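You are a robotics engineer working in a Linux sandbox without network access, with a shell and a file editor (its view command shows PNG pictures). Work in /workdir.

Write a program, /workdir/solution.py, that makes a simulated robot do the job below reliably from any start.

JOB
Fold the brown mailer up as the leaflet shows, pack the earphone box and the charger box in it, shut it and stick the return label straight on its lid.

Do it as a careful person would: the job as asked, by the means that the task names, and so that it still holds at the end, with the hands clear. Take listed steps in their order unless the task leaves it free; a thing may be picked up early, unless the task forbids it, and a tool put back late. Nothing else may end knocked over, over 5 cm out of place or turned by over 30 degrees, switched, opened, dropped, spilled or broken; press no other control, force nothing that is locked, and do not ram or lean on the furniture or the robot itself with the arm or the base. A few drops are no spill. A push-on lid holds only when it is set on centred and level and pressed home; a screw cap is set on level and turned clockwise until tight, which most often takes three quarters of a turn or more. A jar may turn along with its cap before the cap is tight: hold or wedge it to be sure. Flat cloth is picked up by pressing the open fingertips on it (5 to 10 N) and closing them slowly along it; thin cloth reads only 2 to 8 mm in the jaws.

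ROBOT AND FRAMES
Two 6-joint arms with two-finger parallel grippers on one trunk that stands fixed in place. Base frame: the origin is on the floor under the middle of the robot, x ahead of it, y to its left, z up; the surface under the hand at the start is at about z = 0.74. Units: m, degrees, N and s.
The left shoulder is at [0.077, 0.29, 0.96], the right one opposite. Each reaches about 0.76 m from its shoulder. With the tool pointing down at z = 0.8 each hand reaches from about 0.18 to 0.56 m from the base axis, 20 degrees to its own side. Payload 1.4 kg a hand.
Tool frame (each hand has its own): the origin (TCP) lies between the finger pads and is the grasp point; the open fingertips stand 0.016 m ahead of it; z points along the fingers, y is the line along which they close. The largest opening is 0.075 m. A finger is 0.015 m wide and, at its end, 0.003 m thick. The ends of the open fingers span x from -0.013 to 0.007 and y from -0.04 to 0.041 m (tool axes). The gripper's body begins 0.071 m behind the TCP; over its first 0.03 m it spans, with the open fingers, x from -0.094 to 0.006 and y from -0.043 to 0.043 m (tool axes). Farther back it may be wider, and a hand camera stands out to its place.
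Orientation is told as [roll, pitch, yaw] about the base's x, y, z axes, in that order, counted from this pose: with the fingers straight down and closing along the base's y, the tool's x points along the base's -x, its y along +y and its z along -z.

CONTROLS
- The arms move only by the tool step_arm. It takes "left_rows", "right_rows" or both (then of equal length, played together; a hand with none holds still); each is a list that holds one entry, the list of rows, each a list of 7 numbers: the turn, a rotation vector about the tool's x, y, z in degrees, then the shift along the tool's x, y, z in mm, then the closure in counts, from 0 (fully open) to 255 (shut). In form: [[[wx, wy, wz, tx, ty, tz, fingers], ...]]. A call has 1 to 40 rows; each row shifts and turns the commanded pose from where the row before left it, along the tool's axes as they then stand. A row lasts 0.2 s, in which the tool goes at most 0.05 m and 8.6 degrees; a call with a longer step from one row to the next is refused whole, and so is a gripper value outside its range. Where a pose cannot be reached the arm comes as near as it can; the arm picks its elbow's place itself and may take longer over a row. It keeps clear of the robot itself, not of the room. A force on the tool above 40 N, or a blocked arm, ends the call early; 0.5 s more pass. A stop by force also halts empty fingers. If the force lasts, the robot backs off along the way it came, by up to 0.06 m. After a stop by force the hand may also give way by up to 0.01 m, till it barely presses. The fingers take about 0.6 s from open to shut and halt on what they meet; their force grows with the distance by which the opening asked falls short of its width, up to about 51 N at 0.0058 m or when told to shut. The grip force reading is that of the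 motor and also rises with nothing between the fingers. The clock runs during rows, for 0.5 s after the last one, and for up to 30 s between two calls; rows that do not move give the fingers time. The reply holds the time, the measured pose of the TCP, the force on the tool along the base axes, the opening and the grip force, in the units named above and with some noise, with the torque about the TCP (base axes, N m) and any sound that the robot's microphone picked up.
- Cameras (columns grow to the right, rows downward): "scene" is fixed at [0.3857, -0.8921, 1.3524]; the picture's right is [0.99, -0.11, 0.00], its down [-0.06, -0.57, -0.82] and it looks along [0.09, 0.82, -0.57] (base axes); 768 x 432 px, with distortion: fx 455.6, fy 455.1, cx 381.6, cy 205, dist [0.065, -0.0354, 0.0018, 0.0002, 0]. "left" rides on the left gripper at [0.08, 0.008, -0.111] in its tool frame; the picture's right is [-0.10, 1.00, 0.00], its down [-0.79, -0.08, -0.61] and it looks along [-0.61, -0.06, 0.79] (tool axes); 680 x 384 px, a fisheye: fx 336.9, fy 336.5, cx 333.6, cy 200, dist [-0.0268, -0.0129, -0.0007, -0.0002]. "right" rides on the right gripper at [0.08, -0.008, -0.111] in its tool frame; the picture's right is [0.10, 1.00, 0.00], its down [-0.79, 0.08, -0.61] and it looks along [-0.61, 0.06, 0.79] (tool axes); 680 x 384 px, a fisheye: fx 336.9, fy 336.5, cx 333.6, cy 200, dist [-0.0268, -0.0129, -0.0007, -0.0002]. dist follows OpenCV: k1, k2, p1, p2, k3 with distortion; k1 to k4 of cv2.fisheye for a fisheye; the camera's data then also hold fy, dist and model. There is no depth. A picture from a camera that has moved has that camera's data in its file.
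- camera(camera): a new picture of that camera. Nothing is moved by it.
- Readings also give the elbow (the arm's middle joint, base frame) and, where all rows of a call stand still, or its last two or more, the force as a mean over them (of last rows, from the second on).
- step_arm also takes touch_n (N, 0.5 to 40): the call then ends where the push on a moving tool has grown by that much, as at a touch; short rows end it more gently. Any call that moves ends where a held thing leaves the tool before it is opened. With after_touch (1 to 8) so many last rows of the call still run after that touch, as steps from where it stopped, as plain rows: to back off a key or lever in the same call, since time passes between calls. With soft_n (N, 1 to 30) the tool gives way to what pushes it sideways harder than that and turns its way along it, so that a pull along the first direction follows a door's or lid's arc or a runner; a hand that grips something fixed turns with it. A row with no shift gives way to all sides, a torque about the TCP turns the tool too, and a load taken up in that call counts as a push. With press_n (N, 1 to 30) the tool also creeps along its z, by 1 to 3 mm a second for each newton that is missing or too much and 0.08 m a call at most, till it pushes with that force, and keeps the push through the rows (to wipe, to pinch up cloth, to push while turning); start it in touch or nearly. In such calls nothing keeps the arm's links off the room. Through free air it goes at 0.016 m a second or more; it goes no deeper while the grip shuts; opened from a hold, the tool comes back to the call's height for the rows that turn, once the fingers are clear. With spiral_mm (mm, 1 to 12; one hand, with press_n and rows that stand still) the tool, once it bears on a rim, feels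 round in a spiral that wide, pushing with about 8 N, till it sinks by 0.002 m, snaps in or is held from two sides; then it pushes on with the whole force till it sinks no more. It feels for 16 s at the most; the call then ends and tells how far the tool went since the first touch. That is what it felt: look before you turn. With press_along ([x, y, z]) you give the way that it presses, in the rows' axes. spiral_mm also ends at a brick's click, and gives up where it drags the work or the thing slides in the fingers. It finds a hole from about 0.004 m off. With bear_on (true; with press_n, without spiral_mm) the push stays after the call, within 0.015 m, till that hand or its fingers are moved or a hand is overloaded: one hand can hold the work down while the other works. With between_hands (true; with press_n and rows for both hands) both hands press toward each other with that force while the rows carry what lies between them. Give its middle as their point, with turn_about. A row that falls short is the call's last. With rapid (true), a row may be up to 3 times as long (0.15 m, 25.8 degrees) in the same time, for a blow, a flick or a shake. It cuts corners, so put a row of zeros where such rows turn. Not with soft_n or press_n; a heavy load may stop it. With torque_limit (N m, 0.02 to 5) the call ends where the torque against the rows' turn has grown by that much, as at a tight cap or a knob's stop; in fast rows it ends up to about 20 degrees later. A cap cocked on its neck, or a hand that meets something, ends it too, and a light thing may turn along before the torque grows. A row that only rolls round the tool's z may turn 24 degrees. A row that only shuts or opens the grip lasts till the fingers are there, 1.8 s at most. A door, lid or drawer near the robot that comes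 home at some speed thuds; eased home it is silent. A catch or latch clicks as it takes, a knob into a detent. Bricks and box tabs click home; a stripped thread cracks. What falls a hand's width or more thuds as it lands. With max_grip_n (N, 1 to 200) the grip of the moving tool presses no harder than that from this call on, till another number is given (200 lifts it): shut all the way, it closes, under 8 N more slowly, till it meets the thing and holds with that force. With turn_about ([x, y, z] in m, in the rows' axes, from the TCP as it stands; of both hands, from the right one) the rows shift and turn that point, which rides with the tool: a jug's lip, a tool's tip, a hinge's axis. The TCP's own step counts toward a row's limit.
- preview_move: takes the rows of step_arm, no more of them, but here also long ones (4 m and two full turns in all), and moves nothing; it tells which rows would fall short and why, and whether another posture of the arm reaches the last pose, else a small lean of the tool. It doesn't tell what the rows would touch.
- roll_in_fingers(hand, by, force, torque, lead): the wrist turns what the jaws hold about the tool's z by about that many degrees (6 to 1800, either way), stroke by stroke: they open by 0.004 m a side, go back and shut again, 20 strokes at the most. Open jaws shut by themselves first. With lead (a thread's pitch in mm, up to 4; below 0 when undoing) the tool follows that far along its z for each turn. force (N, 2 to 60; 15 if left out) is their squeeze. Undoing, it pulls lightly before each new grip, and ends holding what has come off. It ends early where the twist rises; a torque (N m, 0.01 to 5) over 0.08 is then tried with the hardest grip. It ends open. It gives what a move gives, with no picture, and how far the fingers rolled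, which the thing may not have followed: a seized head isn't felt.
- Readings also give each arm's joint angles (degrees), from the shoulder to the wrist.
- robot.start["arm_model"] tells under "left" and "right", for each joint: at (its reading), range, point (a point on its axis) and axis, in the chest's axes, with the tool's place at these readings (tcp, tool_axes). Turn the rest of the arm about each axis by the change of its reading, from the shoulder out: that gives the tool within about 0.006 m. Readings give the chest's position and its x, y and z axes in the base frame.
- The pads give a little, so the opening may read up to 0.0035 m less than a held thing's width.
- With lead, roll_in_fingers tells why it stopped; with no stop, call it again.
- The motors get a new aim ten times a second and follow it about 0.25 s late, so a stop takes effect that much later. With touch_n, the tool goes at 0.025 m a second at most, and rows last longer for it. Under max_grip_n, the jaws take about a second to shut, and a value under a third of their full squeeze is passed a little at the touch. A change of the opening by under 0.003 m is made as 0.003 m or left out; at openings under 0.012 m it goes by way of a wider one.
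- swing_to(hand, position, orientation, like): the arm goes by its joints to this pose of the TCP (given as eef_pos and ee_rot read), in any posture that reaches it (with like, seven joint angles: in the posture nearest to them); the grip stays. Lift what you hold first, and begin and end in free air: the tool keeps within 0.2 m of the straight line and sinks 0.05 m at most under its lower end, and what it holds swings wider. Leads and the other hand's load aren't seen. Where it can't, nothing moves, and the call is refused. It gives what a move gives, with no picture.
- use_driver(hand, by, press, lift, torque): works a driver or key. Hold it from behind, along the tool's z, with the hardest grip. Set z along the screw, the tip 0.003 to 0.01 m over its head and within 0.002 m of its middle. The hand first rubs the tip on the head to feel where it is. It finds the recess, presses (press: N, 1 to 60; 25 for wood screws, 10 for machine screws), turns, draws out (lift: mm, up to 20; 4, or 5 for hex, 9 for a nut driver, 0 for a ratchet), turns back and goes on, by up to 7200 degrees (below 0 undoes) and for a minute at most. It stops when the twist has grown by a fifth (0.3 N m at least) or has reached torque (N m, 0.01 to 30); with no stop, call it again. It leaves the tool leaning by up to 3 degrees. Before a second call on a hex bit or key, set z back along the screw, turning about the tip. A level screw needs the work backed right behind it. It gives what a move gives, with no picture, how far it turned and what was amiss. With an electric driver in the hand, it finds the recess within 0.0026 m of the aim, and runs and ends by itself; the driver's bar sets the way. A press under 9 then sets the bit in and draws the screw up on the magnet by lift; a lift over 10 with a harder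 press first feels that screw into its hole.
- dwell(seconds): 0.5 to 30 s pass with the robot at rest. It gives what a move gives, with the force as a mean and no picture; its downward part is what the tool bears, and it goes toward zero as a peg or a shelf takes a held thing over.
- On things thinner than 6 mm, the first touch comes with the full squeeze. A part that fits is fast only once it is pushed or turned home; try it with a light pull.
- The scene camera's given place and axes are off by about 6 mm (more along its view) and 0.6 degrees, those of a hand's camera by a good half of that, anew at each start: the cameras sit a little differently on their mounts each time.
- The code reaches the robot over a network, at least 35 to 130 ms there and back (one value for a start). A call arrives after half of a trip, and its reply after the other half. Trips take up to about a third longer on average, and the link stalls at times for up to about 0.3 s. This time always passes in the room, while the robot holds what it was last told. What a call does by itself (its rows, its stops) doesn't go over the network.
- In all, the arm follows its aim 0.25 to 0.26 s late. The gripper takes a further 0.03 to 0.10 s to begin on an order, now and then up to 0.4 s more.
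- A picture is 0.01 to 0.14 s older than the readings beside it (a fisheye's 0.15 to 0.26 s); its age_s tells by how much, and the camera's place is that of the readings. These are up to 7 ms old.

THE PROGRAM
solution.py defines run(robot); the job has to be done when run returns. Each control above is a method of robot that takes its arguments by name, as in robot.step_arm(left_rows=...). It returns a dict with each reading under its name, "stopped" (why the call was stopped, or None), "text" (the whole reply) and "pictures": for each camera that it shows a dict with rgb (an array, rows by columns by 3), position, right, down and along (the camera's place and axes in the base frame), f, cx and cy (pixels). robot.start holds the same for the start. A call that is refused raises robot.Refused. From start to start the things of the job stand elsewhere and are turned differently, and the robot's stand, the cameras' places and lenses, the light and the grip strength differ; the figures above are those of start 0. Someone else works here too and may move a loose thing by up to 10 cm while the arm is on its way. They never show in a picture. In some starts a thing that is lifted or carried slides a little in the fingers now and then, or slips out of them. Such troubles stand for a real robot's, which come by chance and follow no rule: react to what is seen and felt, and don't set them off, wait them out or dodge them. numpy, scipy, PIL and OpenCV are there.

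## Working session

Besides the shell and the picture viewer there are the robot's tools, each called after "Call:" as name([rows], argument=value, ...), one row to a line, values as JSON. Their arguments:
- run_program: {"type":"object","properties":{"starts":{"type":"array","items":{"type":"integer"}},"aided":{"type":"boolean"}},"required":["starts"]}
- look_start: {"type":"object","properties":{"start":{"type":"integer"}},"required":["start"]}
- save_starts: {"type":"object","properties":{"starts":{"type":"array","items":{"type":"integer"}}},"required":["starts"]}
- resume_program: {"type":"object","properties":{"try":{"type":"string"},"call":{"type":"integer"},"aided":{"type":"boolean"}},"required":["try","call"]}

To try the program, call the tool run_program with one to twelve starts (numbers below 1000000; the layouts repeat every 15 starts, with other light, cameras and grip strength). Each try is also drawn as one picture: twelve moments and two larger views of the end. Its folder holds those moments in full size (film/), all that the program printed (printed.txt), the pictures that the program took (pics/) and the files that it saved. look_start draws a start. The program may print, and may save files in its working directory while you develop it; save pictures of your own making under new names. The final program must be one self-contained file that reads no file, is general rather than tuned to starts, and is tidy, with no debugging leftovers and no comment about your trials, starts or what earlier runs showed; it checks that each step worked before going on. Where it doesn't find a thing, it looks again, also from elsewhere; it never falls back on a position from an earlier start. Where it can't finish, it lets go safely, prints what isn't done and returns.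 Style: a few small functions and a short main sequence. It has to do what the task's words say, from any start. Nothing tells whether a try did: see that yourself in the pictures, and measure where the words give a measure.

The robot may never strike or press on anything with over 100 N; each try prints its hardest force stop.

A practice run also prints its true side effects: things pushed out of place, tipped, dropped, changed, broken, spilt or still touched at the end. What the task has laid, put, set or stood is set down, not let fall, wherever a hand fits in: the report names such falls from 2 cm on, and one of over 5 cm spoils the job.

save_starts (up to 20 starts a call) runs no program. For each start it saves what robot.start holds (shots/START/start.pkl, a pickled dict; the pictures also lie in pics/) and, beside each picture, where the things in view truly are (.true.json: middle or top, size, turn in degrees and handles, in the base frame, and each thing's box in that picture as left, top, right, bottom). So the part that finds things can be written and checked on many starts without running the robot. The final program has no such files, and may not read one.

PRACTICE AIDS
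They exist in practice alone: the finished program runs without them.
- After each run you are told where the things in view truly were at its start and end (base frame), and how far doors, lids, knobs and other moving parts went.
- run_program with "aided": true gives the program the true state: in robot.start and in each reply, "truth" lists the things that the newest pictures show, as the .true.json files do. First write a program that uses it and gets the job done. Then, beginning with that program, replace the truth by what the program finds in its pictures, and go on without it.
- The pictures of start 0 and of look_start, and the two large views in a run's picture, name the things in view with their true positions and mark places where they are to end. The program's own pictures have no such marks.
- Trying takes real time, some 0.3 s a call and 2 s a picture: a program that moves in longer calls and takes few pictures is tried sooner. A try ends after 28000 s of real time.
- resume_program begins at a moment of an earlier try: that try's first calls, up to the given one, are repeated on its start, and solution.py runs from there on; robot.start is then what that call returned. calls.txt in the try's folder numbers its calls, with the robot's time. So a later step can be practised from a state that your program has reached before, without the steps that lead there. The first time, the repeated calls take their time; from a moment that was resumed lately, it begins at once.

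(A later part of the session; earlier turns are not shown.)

View /workdir/pics/a.png

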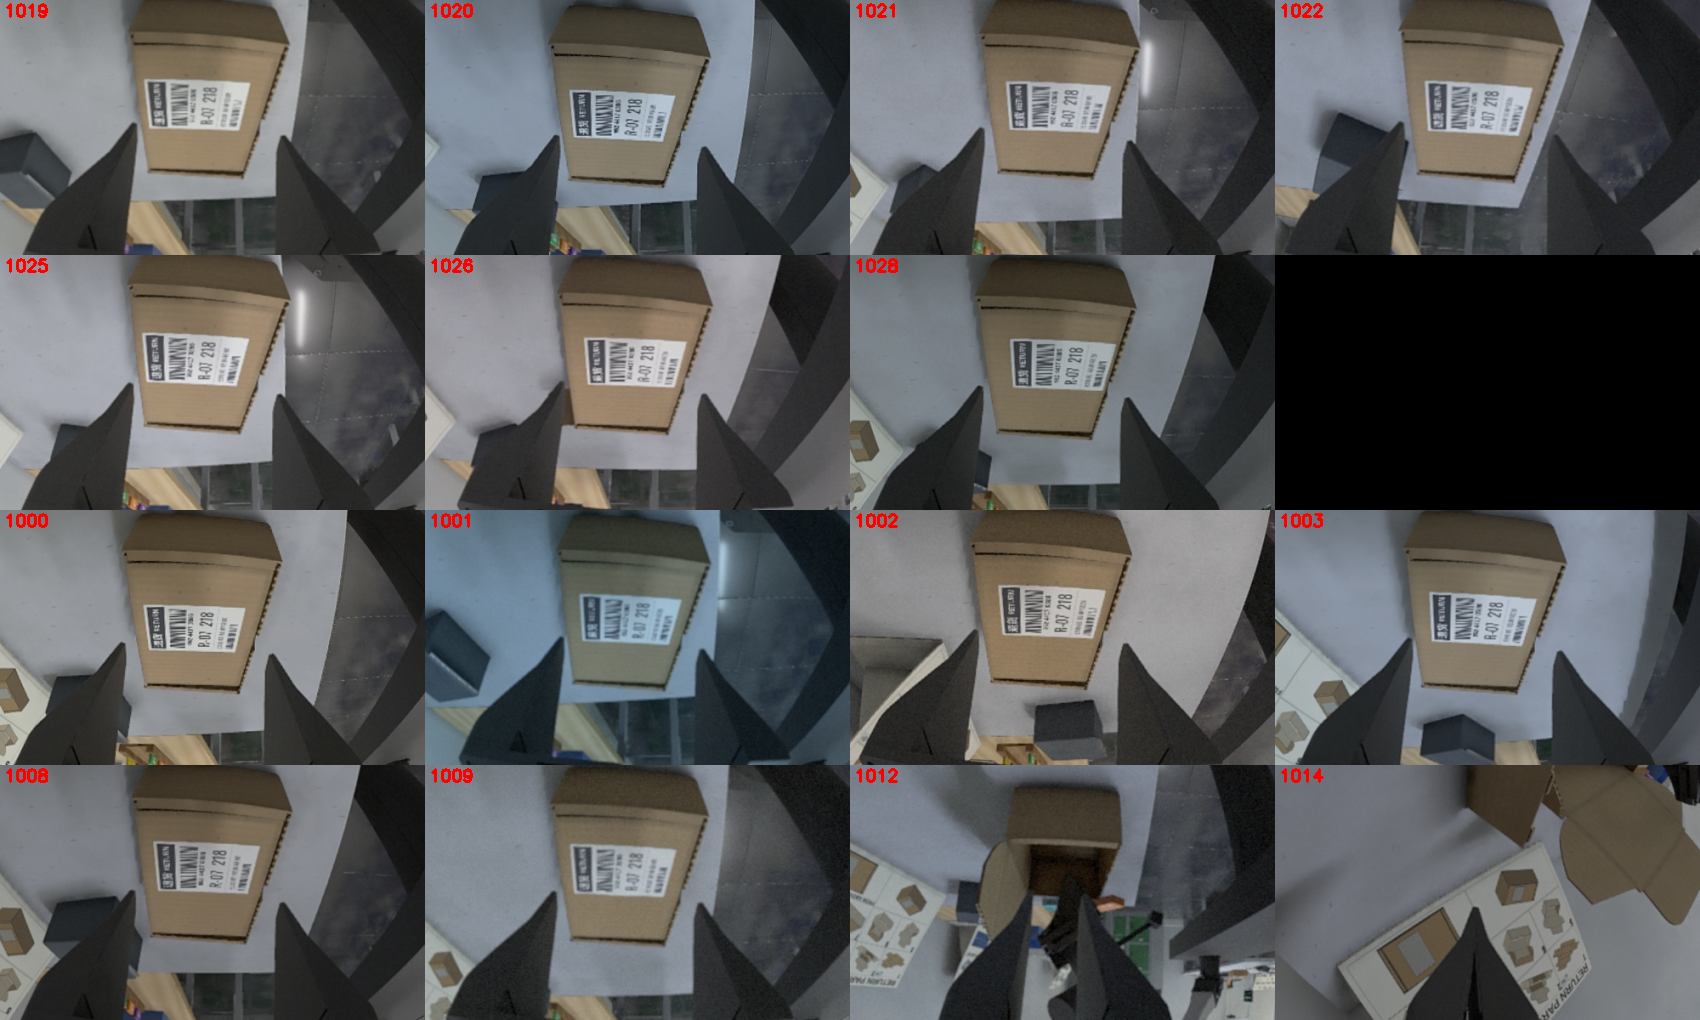

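```bash
cd /workdir && wc -l core.py model.py see.py job.py plan.py ops.py main.py dev.py && cat core.py model.py
```

```text
   306 core.py
   141 model.py
   148 see.py
   263 job.py
   384 plan.py
   798 ops.py
    55 main.py
   105 dev.py
  2200 total
import cv2
import numpy as np
from scipy.optimize import least_squares
from scipy.spatial import cKDTree
from scipy.spatial.transform import Rotation

TABLE = 0.74
CARD = 0.003
MM = 0.001
DOWN = np.diag([-1.0, 1.0, -1.0])
FRICTION = np.radians([.25, .68, .55, .35, .42, .36])
STIFFNESS = np.array([80, 80, 80, 10, 10, 10.])
EFFORT = np.array([4, 5, 4, 2, 2, 1.2]) / STIFFNESS
SAG = np.radians([0, .05, .22, .45, .1, .1])
STRAIGHT = np.radians(28)
NATURAL = np.array([[0, -1, 0], [-1, 0, 0], [0, 0, -1.]])
GIVE = .096
OPEN, SHUT = 0, 255


class Failed(Exception):
    pass


class Stopped(Failed):
    pass


class Lost(Failed):
    pass


# ---------------------------------------------------------------- geometry

def turn(vector):
    return cv2.Rodrigues(np.asarray(vector, float))[0]


def turn_of(R):
    return Rotation.from_matrix(R[:3, :3]).as_rotvec()


def rx(deg):
    return turn([np.radians(deg), 0, 0])


def ry(deg):
    return turn([0, np.radians(deg), 0])


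def rz(deg):
    return turn([0, 0, np.radians(deg)])


def pose(R=np.eye(3), p=(0, 0, 0)):
    M = np.eye(4)
    M[:3, :3], M[:3, 3] = R, p
    return M


def hinged(R, point):
    """A turn about a point that is given in mm."""
    return pose(R, (np.eye(3) - R) @ point * MM)


def inv(M):
    return pose(M[:3, :3].T, -M[:3, :3].T @ M[:3, 3])


def apply(M, points):
    return np.asarray(points, float) @ M[:3, :3].T + M[:3, 3]


def nudge(M, six):
    return M @ pose(turn(six[3:]), six[:3])


def blend(A, B, t):
    return pose(turn(turn_of(B @ inv(A)) * t) @ A[:3, :3], A[:3, 3] + (B[:3, 3] - A[:3, 3]) * t)


def unit(v):
    v = np.asarray(v, float)
    return v / np.linalg.norm(v, axis=-1, keepdims=True)


def frame(columns):
    U, _, V = np.linalg.svd(np.array(columns, float).T)
    return U @ V


def heading(M):
    return np.degrees(np.arctan2(M[1, 0], M[0, 0]))


def wrap(deg, period=360):
    return (deg + period / 2) % period - period / 2


# ---------------------------------------------------------------- arms

def hand_points(opening=60):
    """Points on the gripper, its camera and the wrist, in the tool's frame."""
    finger = [(6, 3, 16), (-6, 3, 16), (6, 7, -2), (-23, 6, -2), (6, 13, -22), (-45, 14, -25), (6, 24, -50), (-72, 10, -40), (-100, 6, -50)]
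    rest = [(x, y, -80) for x in (6, -47, -100) for y in (9, 27, 45)] + [(25, 8, -103), (45, 8, -103), (65, 8, -103), (85, 20, -98), (85, 20, -124)]
    rest += [(-44, 30, -150), (-70, 12, -150), (-14, 15, -210), (-74, 15, -210)]
    return MM * np.array([(x, side * y, z) for x, y, z in [(x, y + opening / 2, z) for x, y, z in finger] + rest for side in (-1, 1)])


class Arm:
    """Kinematics of one arm, with the calibration from read to true joint angles."""

    def __init__(self, start, side):
        model, real = start['arm_model'][side], [0, 1, 3, 4, 5, 6]
        chest = np.array(start['chest position'])
        self.side = side
        self.sign = 1 if side == 'left' else -1
        self.q0 = np.radians(model['at'])[real]
        self.range = np.radians(model['range'])[real]
        self.points = np.array(model['point'])[real] + chest
        self.axes = unit(np.array(model['axis'])[real])
        self.tool = pose(frame(model['tool_axes']), model['tcp'] + chest)
        self.offset = np.zeros(6)
        self.grip, self.give, self.unsure = OPEN, GIVE, False
        self.q = self.q0
        self.read(start)
        self.mount = self.given_mount = inv(self.reading) @ camera_pose(start['pictures'][side])
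        self.take_up()

    def chain(self, q):
        M, axes, points = np.eye(4), [], []
        for axis, point, angle in zip(self.axes, self.points, q - self.q0):
            axes.append(M[:3, :3] @ axis)
            points.append(apply(M, point))
            R = turn(axis * angle)
            M = M @ pose(R, point - R @ point)
        return M @ self.tool, np.array(axes), np.array(points)

    def fk(self, q):
        return self.chain(q)[0]

    def ik(self, M, q, bias=0.0, margin=.025):
        """Joint angles near q for the tool pose M, and the error that is left (m); the place counts before the turn."""
        weight = np.array([1, 1, 1, .05, .05, .05])
        low, high = self.range[:, 0] + bias + margin, self.range[:, 1] + bias - margin
        low[2] += STRAIGHT * (margin > 0)
        q = np.clip(q, low, high)
        for _ in range(40):
            F, axes, points = self.chain(q)
            error = np.r_[M[:3, 3] - F[:3, 3], turn_of(M @ inv(F))] * weight
            J = np.vstack([np.cross(axes, F[:3, 3] - points).T, axes.T]) * weight[:, None]
            for _ in range(2):
                step = np.linalg.solve(J.T @ J + (1e-6 + error @ error) * np.eye(6), J.T @ error)
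                J[:, (q <= low) & (step < 0) | (q >= high) & (step > 0)] = 0
            if np.abs(step).max() < 5e-5:
                break
            q = np.clip(q + step * min(1, .5 / np.abs(step).max()), low, high)
        return q, np.linalg.norm(error)

    def bias(self, q):
        """True less read joint angles: the offsets, and the sag under the arm's own weight."""
        F, axes, p = self.chain(q)
        loads = [((p[1] + p[2]) / 2, 14, 2), ((p[2] + p[3]) / 2, 10, 3), (p[4], 4.5, 4), ((2 * p[5] + F[:3, 3]) / 3, 9, 6)]
        torque = sum((np.cross(at - p, [0, 0, -weight]) * axes).sum(1) * (np.arange(6) < n) for at, weight, n in loads)
        return self.offset + SAG * torque

    def read(self, reply):
        R = Rotation.from_euler('xyz', reply[self.side + '_ee_rot'], degrees=True).as_matrix() @ DOWN
        self.reading = pose(R, reply[self.side + '_eef_pos'])
        self.q = self.ik(self.reading, np.radians(reply[self.side + '_joint angles'])[[0, 1, 3, 4, 5, 6]], margin=-.1)[0]
        self.opening = reply[self.side + '_opening']
        self.force = np.array(reply[self.side + '_contact_force'])
        self.torque = np.array(reply[self.side + '_ft_torque'])

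    def take_up(self):
        """Goes on from where the arm stands, after its commanded pose was set to that."""
        self.aim, self.wanted = self.reading, self.q
        self.lead, self.push, self.extra = np.zeros((3, 6))

    def deflection(self, q, wrench, point):
        """How far the joints give under a force and torque at this point of the tool."""
        F, axes, points = self.chain(q)
        return (np.cross(axes, apply(F, point) - points) @ wrench[:3] + axes @ wrench[3:]) / STIFFNESS

    def bent(self, M, push):
        """The pose that has to be commanded for the tool to push like this at the pose M."""
        q = self.ik(M, self.q0)[0]
        return self.fk(q + self.deflection(q, push, (0, 0, .016)))

    def guess_aim(self):
        """Reckons the commanded pose from the motors' load, after a row fell short."""
        self.aim = self.fk(self.q - self.deflection(self.q, np.r_[self.force, self.torque], (0, 0, 0)))

    @property
    def now(self):
        return self.fk(self.q + self.bias(self.q))

    @property
    def goal(self):
        return self.fk(self.wanted + self.bias(self.wanted))

    def room(self, M):
        """How far (about, in mm) each of these tool poses keeps from the joints' limits, full stretch and the trunk."""
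        x, z = M[..., :3, 0], M[..., :3, 2]
        wrist = M[..., :3, 3] - .1663 * z - .044 * x - (*self.points[0, :2], self.points[1, 2])
        way = np.arctan2(wrist[..., 1], wrist[..., 0])
        (x0, x1), (z0, z1) = [(v[..., 0] * np.cos(way) + v[..., 1] * np.sin(way), v[..., 1] * np.cos(way) - v[..., 0] * np.sin(way)) for v in (x, z)]
        tilt = np.arctan2(z0, z[..., 2])
        out, up = np.hypot(wrist[..., 0], wrist[..., 1]) - .02 - .074 * np.sin(tilt), wrist[..., 2] - .074 * np.cos(tilt)
        bend = np.arccos(np.clip((out ** 2 + up ** 2 - .1333) / .1332, -1, 1))
        q2, q3, q5 = np.arctan2(out, up) - np.arctan2(np.sin(bend), 1.047 + np.cos(bend)), bend + .24, np.arccos(-self.sign * z1)
        q = np.stack([-self.sign * way, q2, q3, wrap(tilt - q2 - q3, 2 * np.pi), q5,
                      np.arctan2(-self.sign * x1, (x0 * np.cos(tilt) - x[..., 2] * np.sin(tilt)) * np.sin(q5))], -1) - self.offset
        joints = np.degrees(np.minimum(q - self.range[:, 0], self.range[:, 1] - q)).min(-1)
        ahead, height = (M[..., i, :3] @ hand_points().T + M[..., i, 3:] for i in (0, 2))
        near = np.array([0, .1, 2.3, .7, 1.57, 0])
        ahead = ahead - max(0, (self.fk(near + self.bias(near)) - self.fk(near))[0, 3])
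        trunk = np.maximum(ahead - .178, np.minimum(ahead - .14, height - .87)).min(-1)
        self.parts = q, 2 * (joints - 2), (.511 - np.hypot(out, up)) / MM, trunk / MM  #dev
        return np.minimum(2 * (joints - 2), np.minimum(.511 - np.hypot(out, up), trunk) / MM)

    def advance(self, M, push):
        """The step of the command that takes the tool to the true pose M, pushing with that force.

        Each joint is led by its friction, and the command lies no farther than the arm's give (m) beyond the pose."""
        bias = self.bias(self.wanted)
        q, self.shortfall = self.ik(M, self.wanted + bias, bias)
        q = q - bias
        self.lead = np.clip(self.lead + 4 * (q - self.wanted), -FRICTION, FRICTION)
        load = self.deflection(q, push, (0, 0, .016))
        load *= self.give / max(self.give, np.linalg.norm((self.fk(q + load) - self.fk(q))[:3, 3]))
        aim = self.fk(np.clip(q + self.lead + load + self.extra, self.range[:, 0] + .01, self.range[:, 1] - .01))
        step = inv(self.aim) @ aim
        self.aim, self.wanted, self.push = aim, q, push
        return step

    def rows(self, step, parts):
        poses = [blend(np.eye(4), step, i / parts) for i in range(parts + 1)]
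        steps = [inv(A) @ B for A, B in zip(poses, poses[1:])]
        return [[*np.degrees(turn_of(S)).tolist(), *(S[:3, 3] / MM).tolist(), self.grip] for S in steps]


# ---------------------------------------------------------------- cameras

def camera_pose(picture):
    return pose(frame([picture['right'], picture['down'], picture['along']]), picture['position'])


def project(picture, camera, points):
    x, y, z = apply(inv(camera), np.atleast_2d(points)).T
    k = picture['dist']
    if picture['model'] == 'fisheye':
        r = np.hypot(x, y) + 1e-12
        angle = np.arctan2(r, z)
        a2 = np.minimum(angle, 1.4) ** 2
        scale = angle * (1 + a2 * (k[0] + a2 * (k[1] + a2 * (k[2] + a2 * k[3])))) / r
        x, y = x * scale, y * scale
    else:
        x, y = x / np.maximum(z, 1e-3), y / np.maximum(z, 1e-3)
        r2 = np.minimum(x * x + y * y, 1.5)
        scale = 1 + r2 * (k[0] + r2 * (k[1] + r2 * k[4]))
        x, y = (x * scale + 2 * k[2] * x * y + k[3] * (r2 + 2 * x * x),
                y * scale + 2 * k[3] * x * y + k[2] * (r2 + 2 * y * y))
    return np.c_[picture['f'] * x + picture['cx'], picture['fy'] * y + picture['cy']]


def rays(picture, camera, pixels):
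    K = np.array([[picture['f'], 0, picture['cx']], [0, picture['fy'], picture['cy']], [0, 0, 1]])
    undo = cv2.fisheye.undistortPoints if picture['model'] == 'fisheye' else cv2.undistortPoints
    xy = undo(np.asarray(pixels, float).reshape(-1, 1, 2), K, np.array(picture['dist'], float)).reshape(-1, 2)
    return unit(np.c_[xy, np.ones(len(xy))] @ camera[:3, :3].T)


def sample(image, pixels):
    pixels = pixels.astype(np.float32)
    return cv2.remap(image, pixels[..., 0], pixels[..., 1], cv2.INTER_LINEAR, borderValue=(np.nan,) * 3)


def mount_shift(pictures, arm):
    """How far the hand camera sits from its given place, from where the open fingertips show against a light ground."""
    picture, zoom, tips = pictures[0], 6, []
    greys = np.sort([p['raw'].mean(2, dtype=np.float32) for p in pictures], 0)
    grey = cv2.GaussianBlur(greys[-3:].mean(0), (0, 0), .5)
    for side in (-1, 1):
        u, v = project(picture, arm.given_mount, [.0065, side * .0385, .015])[0].astype(int) - (35, 30)
        patch = cv2.resize(grey[v:v + 70, u:u + 70], None, fx=zoom, fy=zoom, interpolation=cv2.INTER_CUBIC)
        dark = patch < (np.percentile(patch, 3) + np.median(patch)) / 2
        _, labels, stats, _ = cv2.connectedComponentsWithStats(dark.astype(np.uint8))
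        rows, columns = np.nonzero(labels == 1 + stats[1:, 4].argmax())
        top = np.array([columns[rows < rows.min() + 3 * zoom].mean(), rows.min()])
        tips.append((top + .5) / zoom - .5 + (u, v))
    a, b = rays(picture, arm.given_mount, tips)
    depth = np.linalg.lstsq(np.c_[-a, b], [0, .0782, 0], rcond=None)[0]
    return (.0065, 0, .015) - arm.given_mount[:3, 3] - (a * depth[0] + b * depth[1]) / 2


def hidden(picture, arm):
    """The pixels of a hand camera that show its own gripper or lie outside its lens."""
    mask = np.ones(picture['rgb'].shape[:2], np.uint8)
    cv2.circle(mask, (int(picture['cx']), int(picture['cy'])), 355, 0, -1)
    half, outline = arm.opening / 2 / MM, [(6.5, 0, 16), (6.5, 3, 16), (6.5, 27, -50), (-50, 16, -31), (-6, 0, 16), (-100, 0, -50), (6.5, 0, -67)]
    parts = [[(x, side * (half + y), z) for x, y, z in outline] for side in (-1, 1)]
    parts.append([(x, y, z) for x in (-94, 6) for y in (-48, 48) for z in (-60, -80)])
    for part in parts:
        cv2.fillPoly(mask, [cv2.convexHull(project(picture, arm.mount, np.array(part) * MM).astype(np.int32))], 1)
    return cv2.dilate(mask, np.ones((7, 7))) > 0
from core import *

# ---------------------------------------------------------------- the mailer
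# Its frame: X to the right, Y from the front wall to the lid, Z up from the table; lengths in mm.


def both_halves(half):
    return half + [(-x, y) for x, y in half[::-1] if x]


def make_panels():
    """Each panel of the flat blank: its parent, the way it extends, its crease's place, its outline.

    The base and the back wall each turn against the table, as the blank may tip over onto its lid."""
    panels = {
        'base': (None, (0, -1), -56.5, both_halves([(93.3, -56.5), (93.3, 56.5)])),
        'front': ('base', (0, -1), 56.5, both_halves([(0, -112.5), (7, -115.5), (10, -123), (90, -123), (90, -56.5)])),
        'back': (None, (0, 1), 56.5, both_halves([(90, 56.5), (90, 123.5)])),
        'lid': ('back', (0, 1), 123.5, both_halves([(82.5, 123.5), (82.5, 233.5)])),
        'flap': ('lid', (0, 1), 233.5, both_halves([(77, 233.5), (77, 275), (74, 285), (67, 292), (57, 294.5)]))}
    ear = [(90, 59.5), (138, 59.5), (141, 62.5), (141, 105.5), (116, 120), (90, 120.5)]
    inner = [(167.1, 53.5), (230.5, 50.7), (230.5, 40), (233.5, 39), (233.5, 21), (230.5, 20)]
    for side, sign in (('right', 1), ('left', -1)):
        for name, parent, crease, outline in (
                ('front ear', 'front', 90, [(x, -y) for x, y in ear]),
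                ('back ear', 'back', 90, ear),
                ('outer', 'base', 93.3, [(93.3, -58), (160.3, -57.7), (160.3, 57.7), (93.3, 58)]),
                ('top', side + ' outer', 160.3, [(160.3, -53.5), (167.1, -53.5), (167.1, 53.5), (160.3, 53.5)]),
                ('inner', side + ' top', 167.1, inner + [(x, -y) for x, y in inner[::-1]]),
                ('wing', 'lid', 82.3, [(82.3, 127), (102, 133.3), (122, 150), (139, 173), (139, 206), (82.3, 226)])):
            panels[side + ' ' + name] = (parent, (sign, 0), crease, [(sign * x, y) for x, y in outline])
    return panels


def make_rim():
    """Points along all outlines: the panel's number, the point, and the outline's direction there."""
    owner, points, along = [], [], []
    for number, (*_, outline) in enumerate(PANELS.values()):
        for a, b in zip(np.array(outline), np.roll(outline, -1, 0)):
            count = int(np.ceil(np.linalg.norm(b - a) / 5))
            for t in (np.arange(count) + .5) / count:
                owner.append(number)
                points.append([*(a + (b - a) * t) * MM, 0])
                along.append([*unit(b - a), 0])
    return np.array(owner), np.array(points), np.array(along)


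PANELS = make_panels()
OWNER, RIM, ALONG = make_rim()


def fold(angles):
    """Where each panel goes when the creases stand at these angles."""
    places = {}
    for name, (parent, way, crease, _) in PANELS.items():
        R = turn(np.radians(angles.get(name, 0)) * np.array([way[1], -way[0], 0]))
        point = np.array([way[0] * crease * MM, way[1] * crease * MM, CARD / 2])
        places[name] = places.get(parent, np.eye(4)) @ pose(R, point - R @ point)
    return places


def carry(angles, owner, points):
    M = np.array(list(fold(angles).values()))[owner]
    return np.einsum('nij,nj->ni', M[:, :3, :3], points) + M[:, :3, 3]


def silhouette(picture, camera, angles):
    """The rim points that bound the mailer in the picture: owners, flat points, pixels and outward normals."""
    owner, points = np.r_[OWNER, OWNER], np.r_[RIM, RIM + (0, 0, CARD)]
    pixels = project(picture, camera, carry(angles, owner, points))
    ahead = project(picture, camera, carry(angles, owner, points + np.r_[ALONG, ALONG] * MM))
    normals = unit(ahead - pixels + 1e-9)[:, ::-1] * (1, -1)
    zoom = 2
    mask = np.zeros(np.array(picture['rgb'].shape[:2]) * zoom, np.uint8)
    for number in range(len(PANELS)):
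        low, high = np.rint(pixels[owner == number] * zoom * 8).clip(-1e5, 1e5).astype(np.int32).reshape(2, -1, 2)
        for polygon in (low, high, (low + high) // 2):
            cv2.fillPoly(mask, [polygon], 1, shift=3)
        for a, b in zip(low, high):
            cv2.line(mask, a, b, 1, 1, shift=3)
    mask = cv2.morphologyEx(mask, cv2.MORPH_CLOSE, np.ones((9, 9))).astype(np.float32)
    across = sample(mask, (pixels[:, None] + normals[:, None] * np.array([-4, -1.2, 1.2, 4])[:, None]) * zoom)
    normals *= np.where(across[:, :1] > across[:, 3:], 1, -1)
    keep = (np.minimum(across[:, :2].sum(1), across[:, 2:].sum(1)) < .3) & (np.abs(across[:, 0] - across[:, 3]) > .9)
    keep &= ((pixels - np.roll(pixels, len(RIM), 0)) * normals).sum(1) >= 0
    return owner[keep], points[keep], pixels[keep], normals[keep]


def brownness(rgb):
    return (rgb[..., 0] - rgb[..., 2]) / (rgb.sum(-1) + .15)


def card_edges(brown, bright, pixels, normals, reach):
    """How far along each normal the card ends, and whether such an end was found."""
    steps = np.arange(-reach - 3, reach + 3.01, .5)
    line = pixels[:, None] + normals[:, None] * steps[:, None]
    w, v = sample(brown, line), sample(bright, line)
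    drop = np.nan_to_num(w[:, 4:-8] - w[:, 8:-4]) * (v[:, 12:] > .5 * v[:, :-12]) * (w[:, :-12] > .08) * (w[:, 12:] < .075)
    i, k = np.arange(len(pixels)), drop.argmax(1).clip(1, drop.shape[1] - 2)
    a, b, c = drop[i, k - 1], drop[i, k], drop[i, k + 1]
    return steps[6:-6][k] + .25 * (a - c) / np.minimum(a - 2 * b + c, -1e-6), (b > .04) & (b >= np.maximum(a, c))


def track(picture, camera, angles, loose, sway, slide, reaches):
    """Fits the card's edges in the picture, given the camera's pose in the mailer's frame.

    The camera may be off by sway (mm, degrees), the mailer may have slid on the table by slide (mm, degrees)
    and the loose creases may be off by so many degrees. Gives the camera's pose, the mailer's slide,
    the creases' angles, and the number of edge points that fit."""
    rgb = cv2.GaussianBlur(picture['rgb'], (0, 0), .7)
    brown, bright = brownness(rgb), rgb.mean(2)
    spread = np.r_[[sway[0] * MM] * 3, [np.radians(sway[1])] * 3, [slide[0] * MM] * 2, np.radians([slide[1], *loose.values()])]
    x, count, share = np.zeros(len(spread)), 0, 0

    def state(x):
        slid = pose(turn((0, 0, x[8])), (x[6], x[7], 0))
        turned = {name: angles.get(name, 0) + np.degrees(a) for name, a in zip(loose, x[9:])}
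        return inv(slid) @ nudge(camera, x[:6]), slid, {**angles, **turned}

    for reach in reaches:
        owner, points, pixels, normals = silhouette(picture, *state(x)[::2])
        if len(owner) < 20:
            break
        shift, found = card_edges(brown, bright, pixels, normals, reach)
        target = pixels + normals * shift[:, None]

        def miss(x):
            C, _, A = state(x)
            return ((project(picture, C, carry(A, owner, points)) - target) * normals).sum(1)

        J = (np.array([miss(x + 1e-5 * e) for e in np.eye(len(x))]) - miss(x)).T / 1e-5
        prior = np.diag((max(1.5, reach / 2) / spread) ** 2)
        for _ in range(4):
            r = miss(x)
            weight = found / (1 + (r / max(.7, reach / 5)) ** 2)
            x = x - np.linalg.solve(J.T @ (J * weight[:, None]) + prior, J.T @ (weight * r) + prior @ x)
        count = int((found & (np.abs(miss(x)) < 1)).sum())
        share = count / max(1, np.isfinite(sample(brown, pixels[:, None])).sum())
        track.info = owner, pixels, normals, found, miss(x)
    track.share = share
    return (*state(x), count, share)
```

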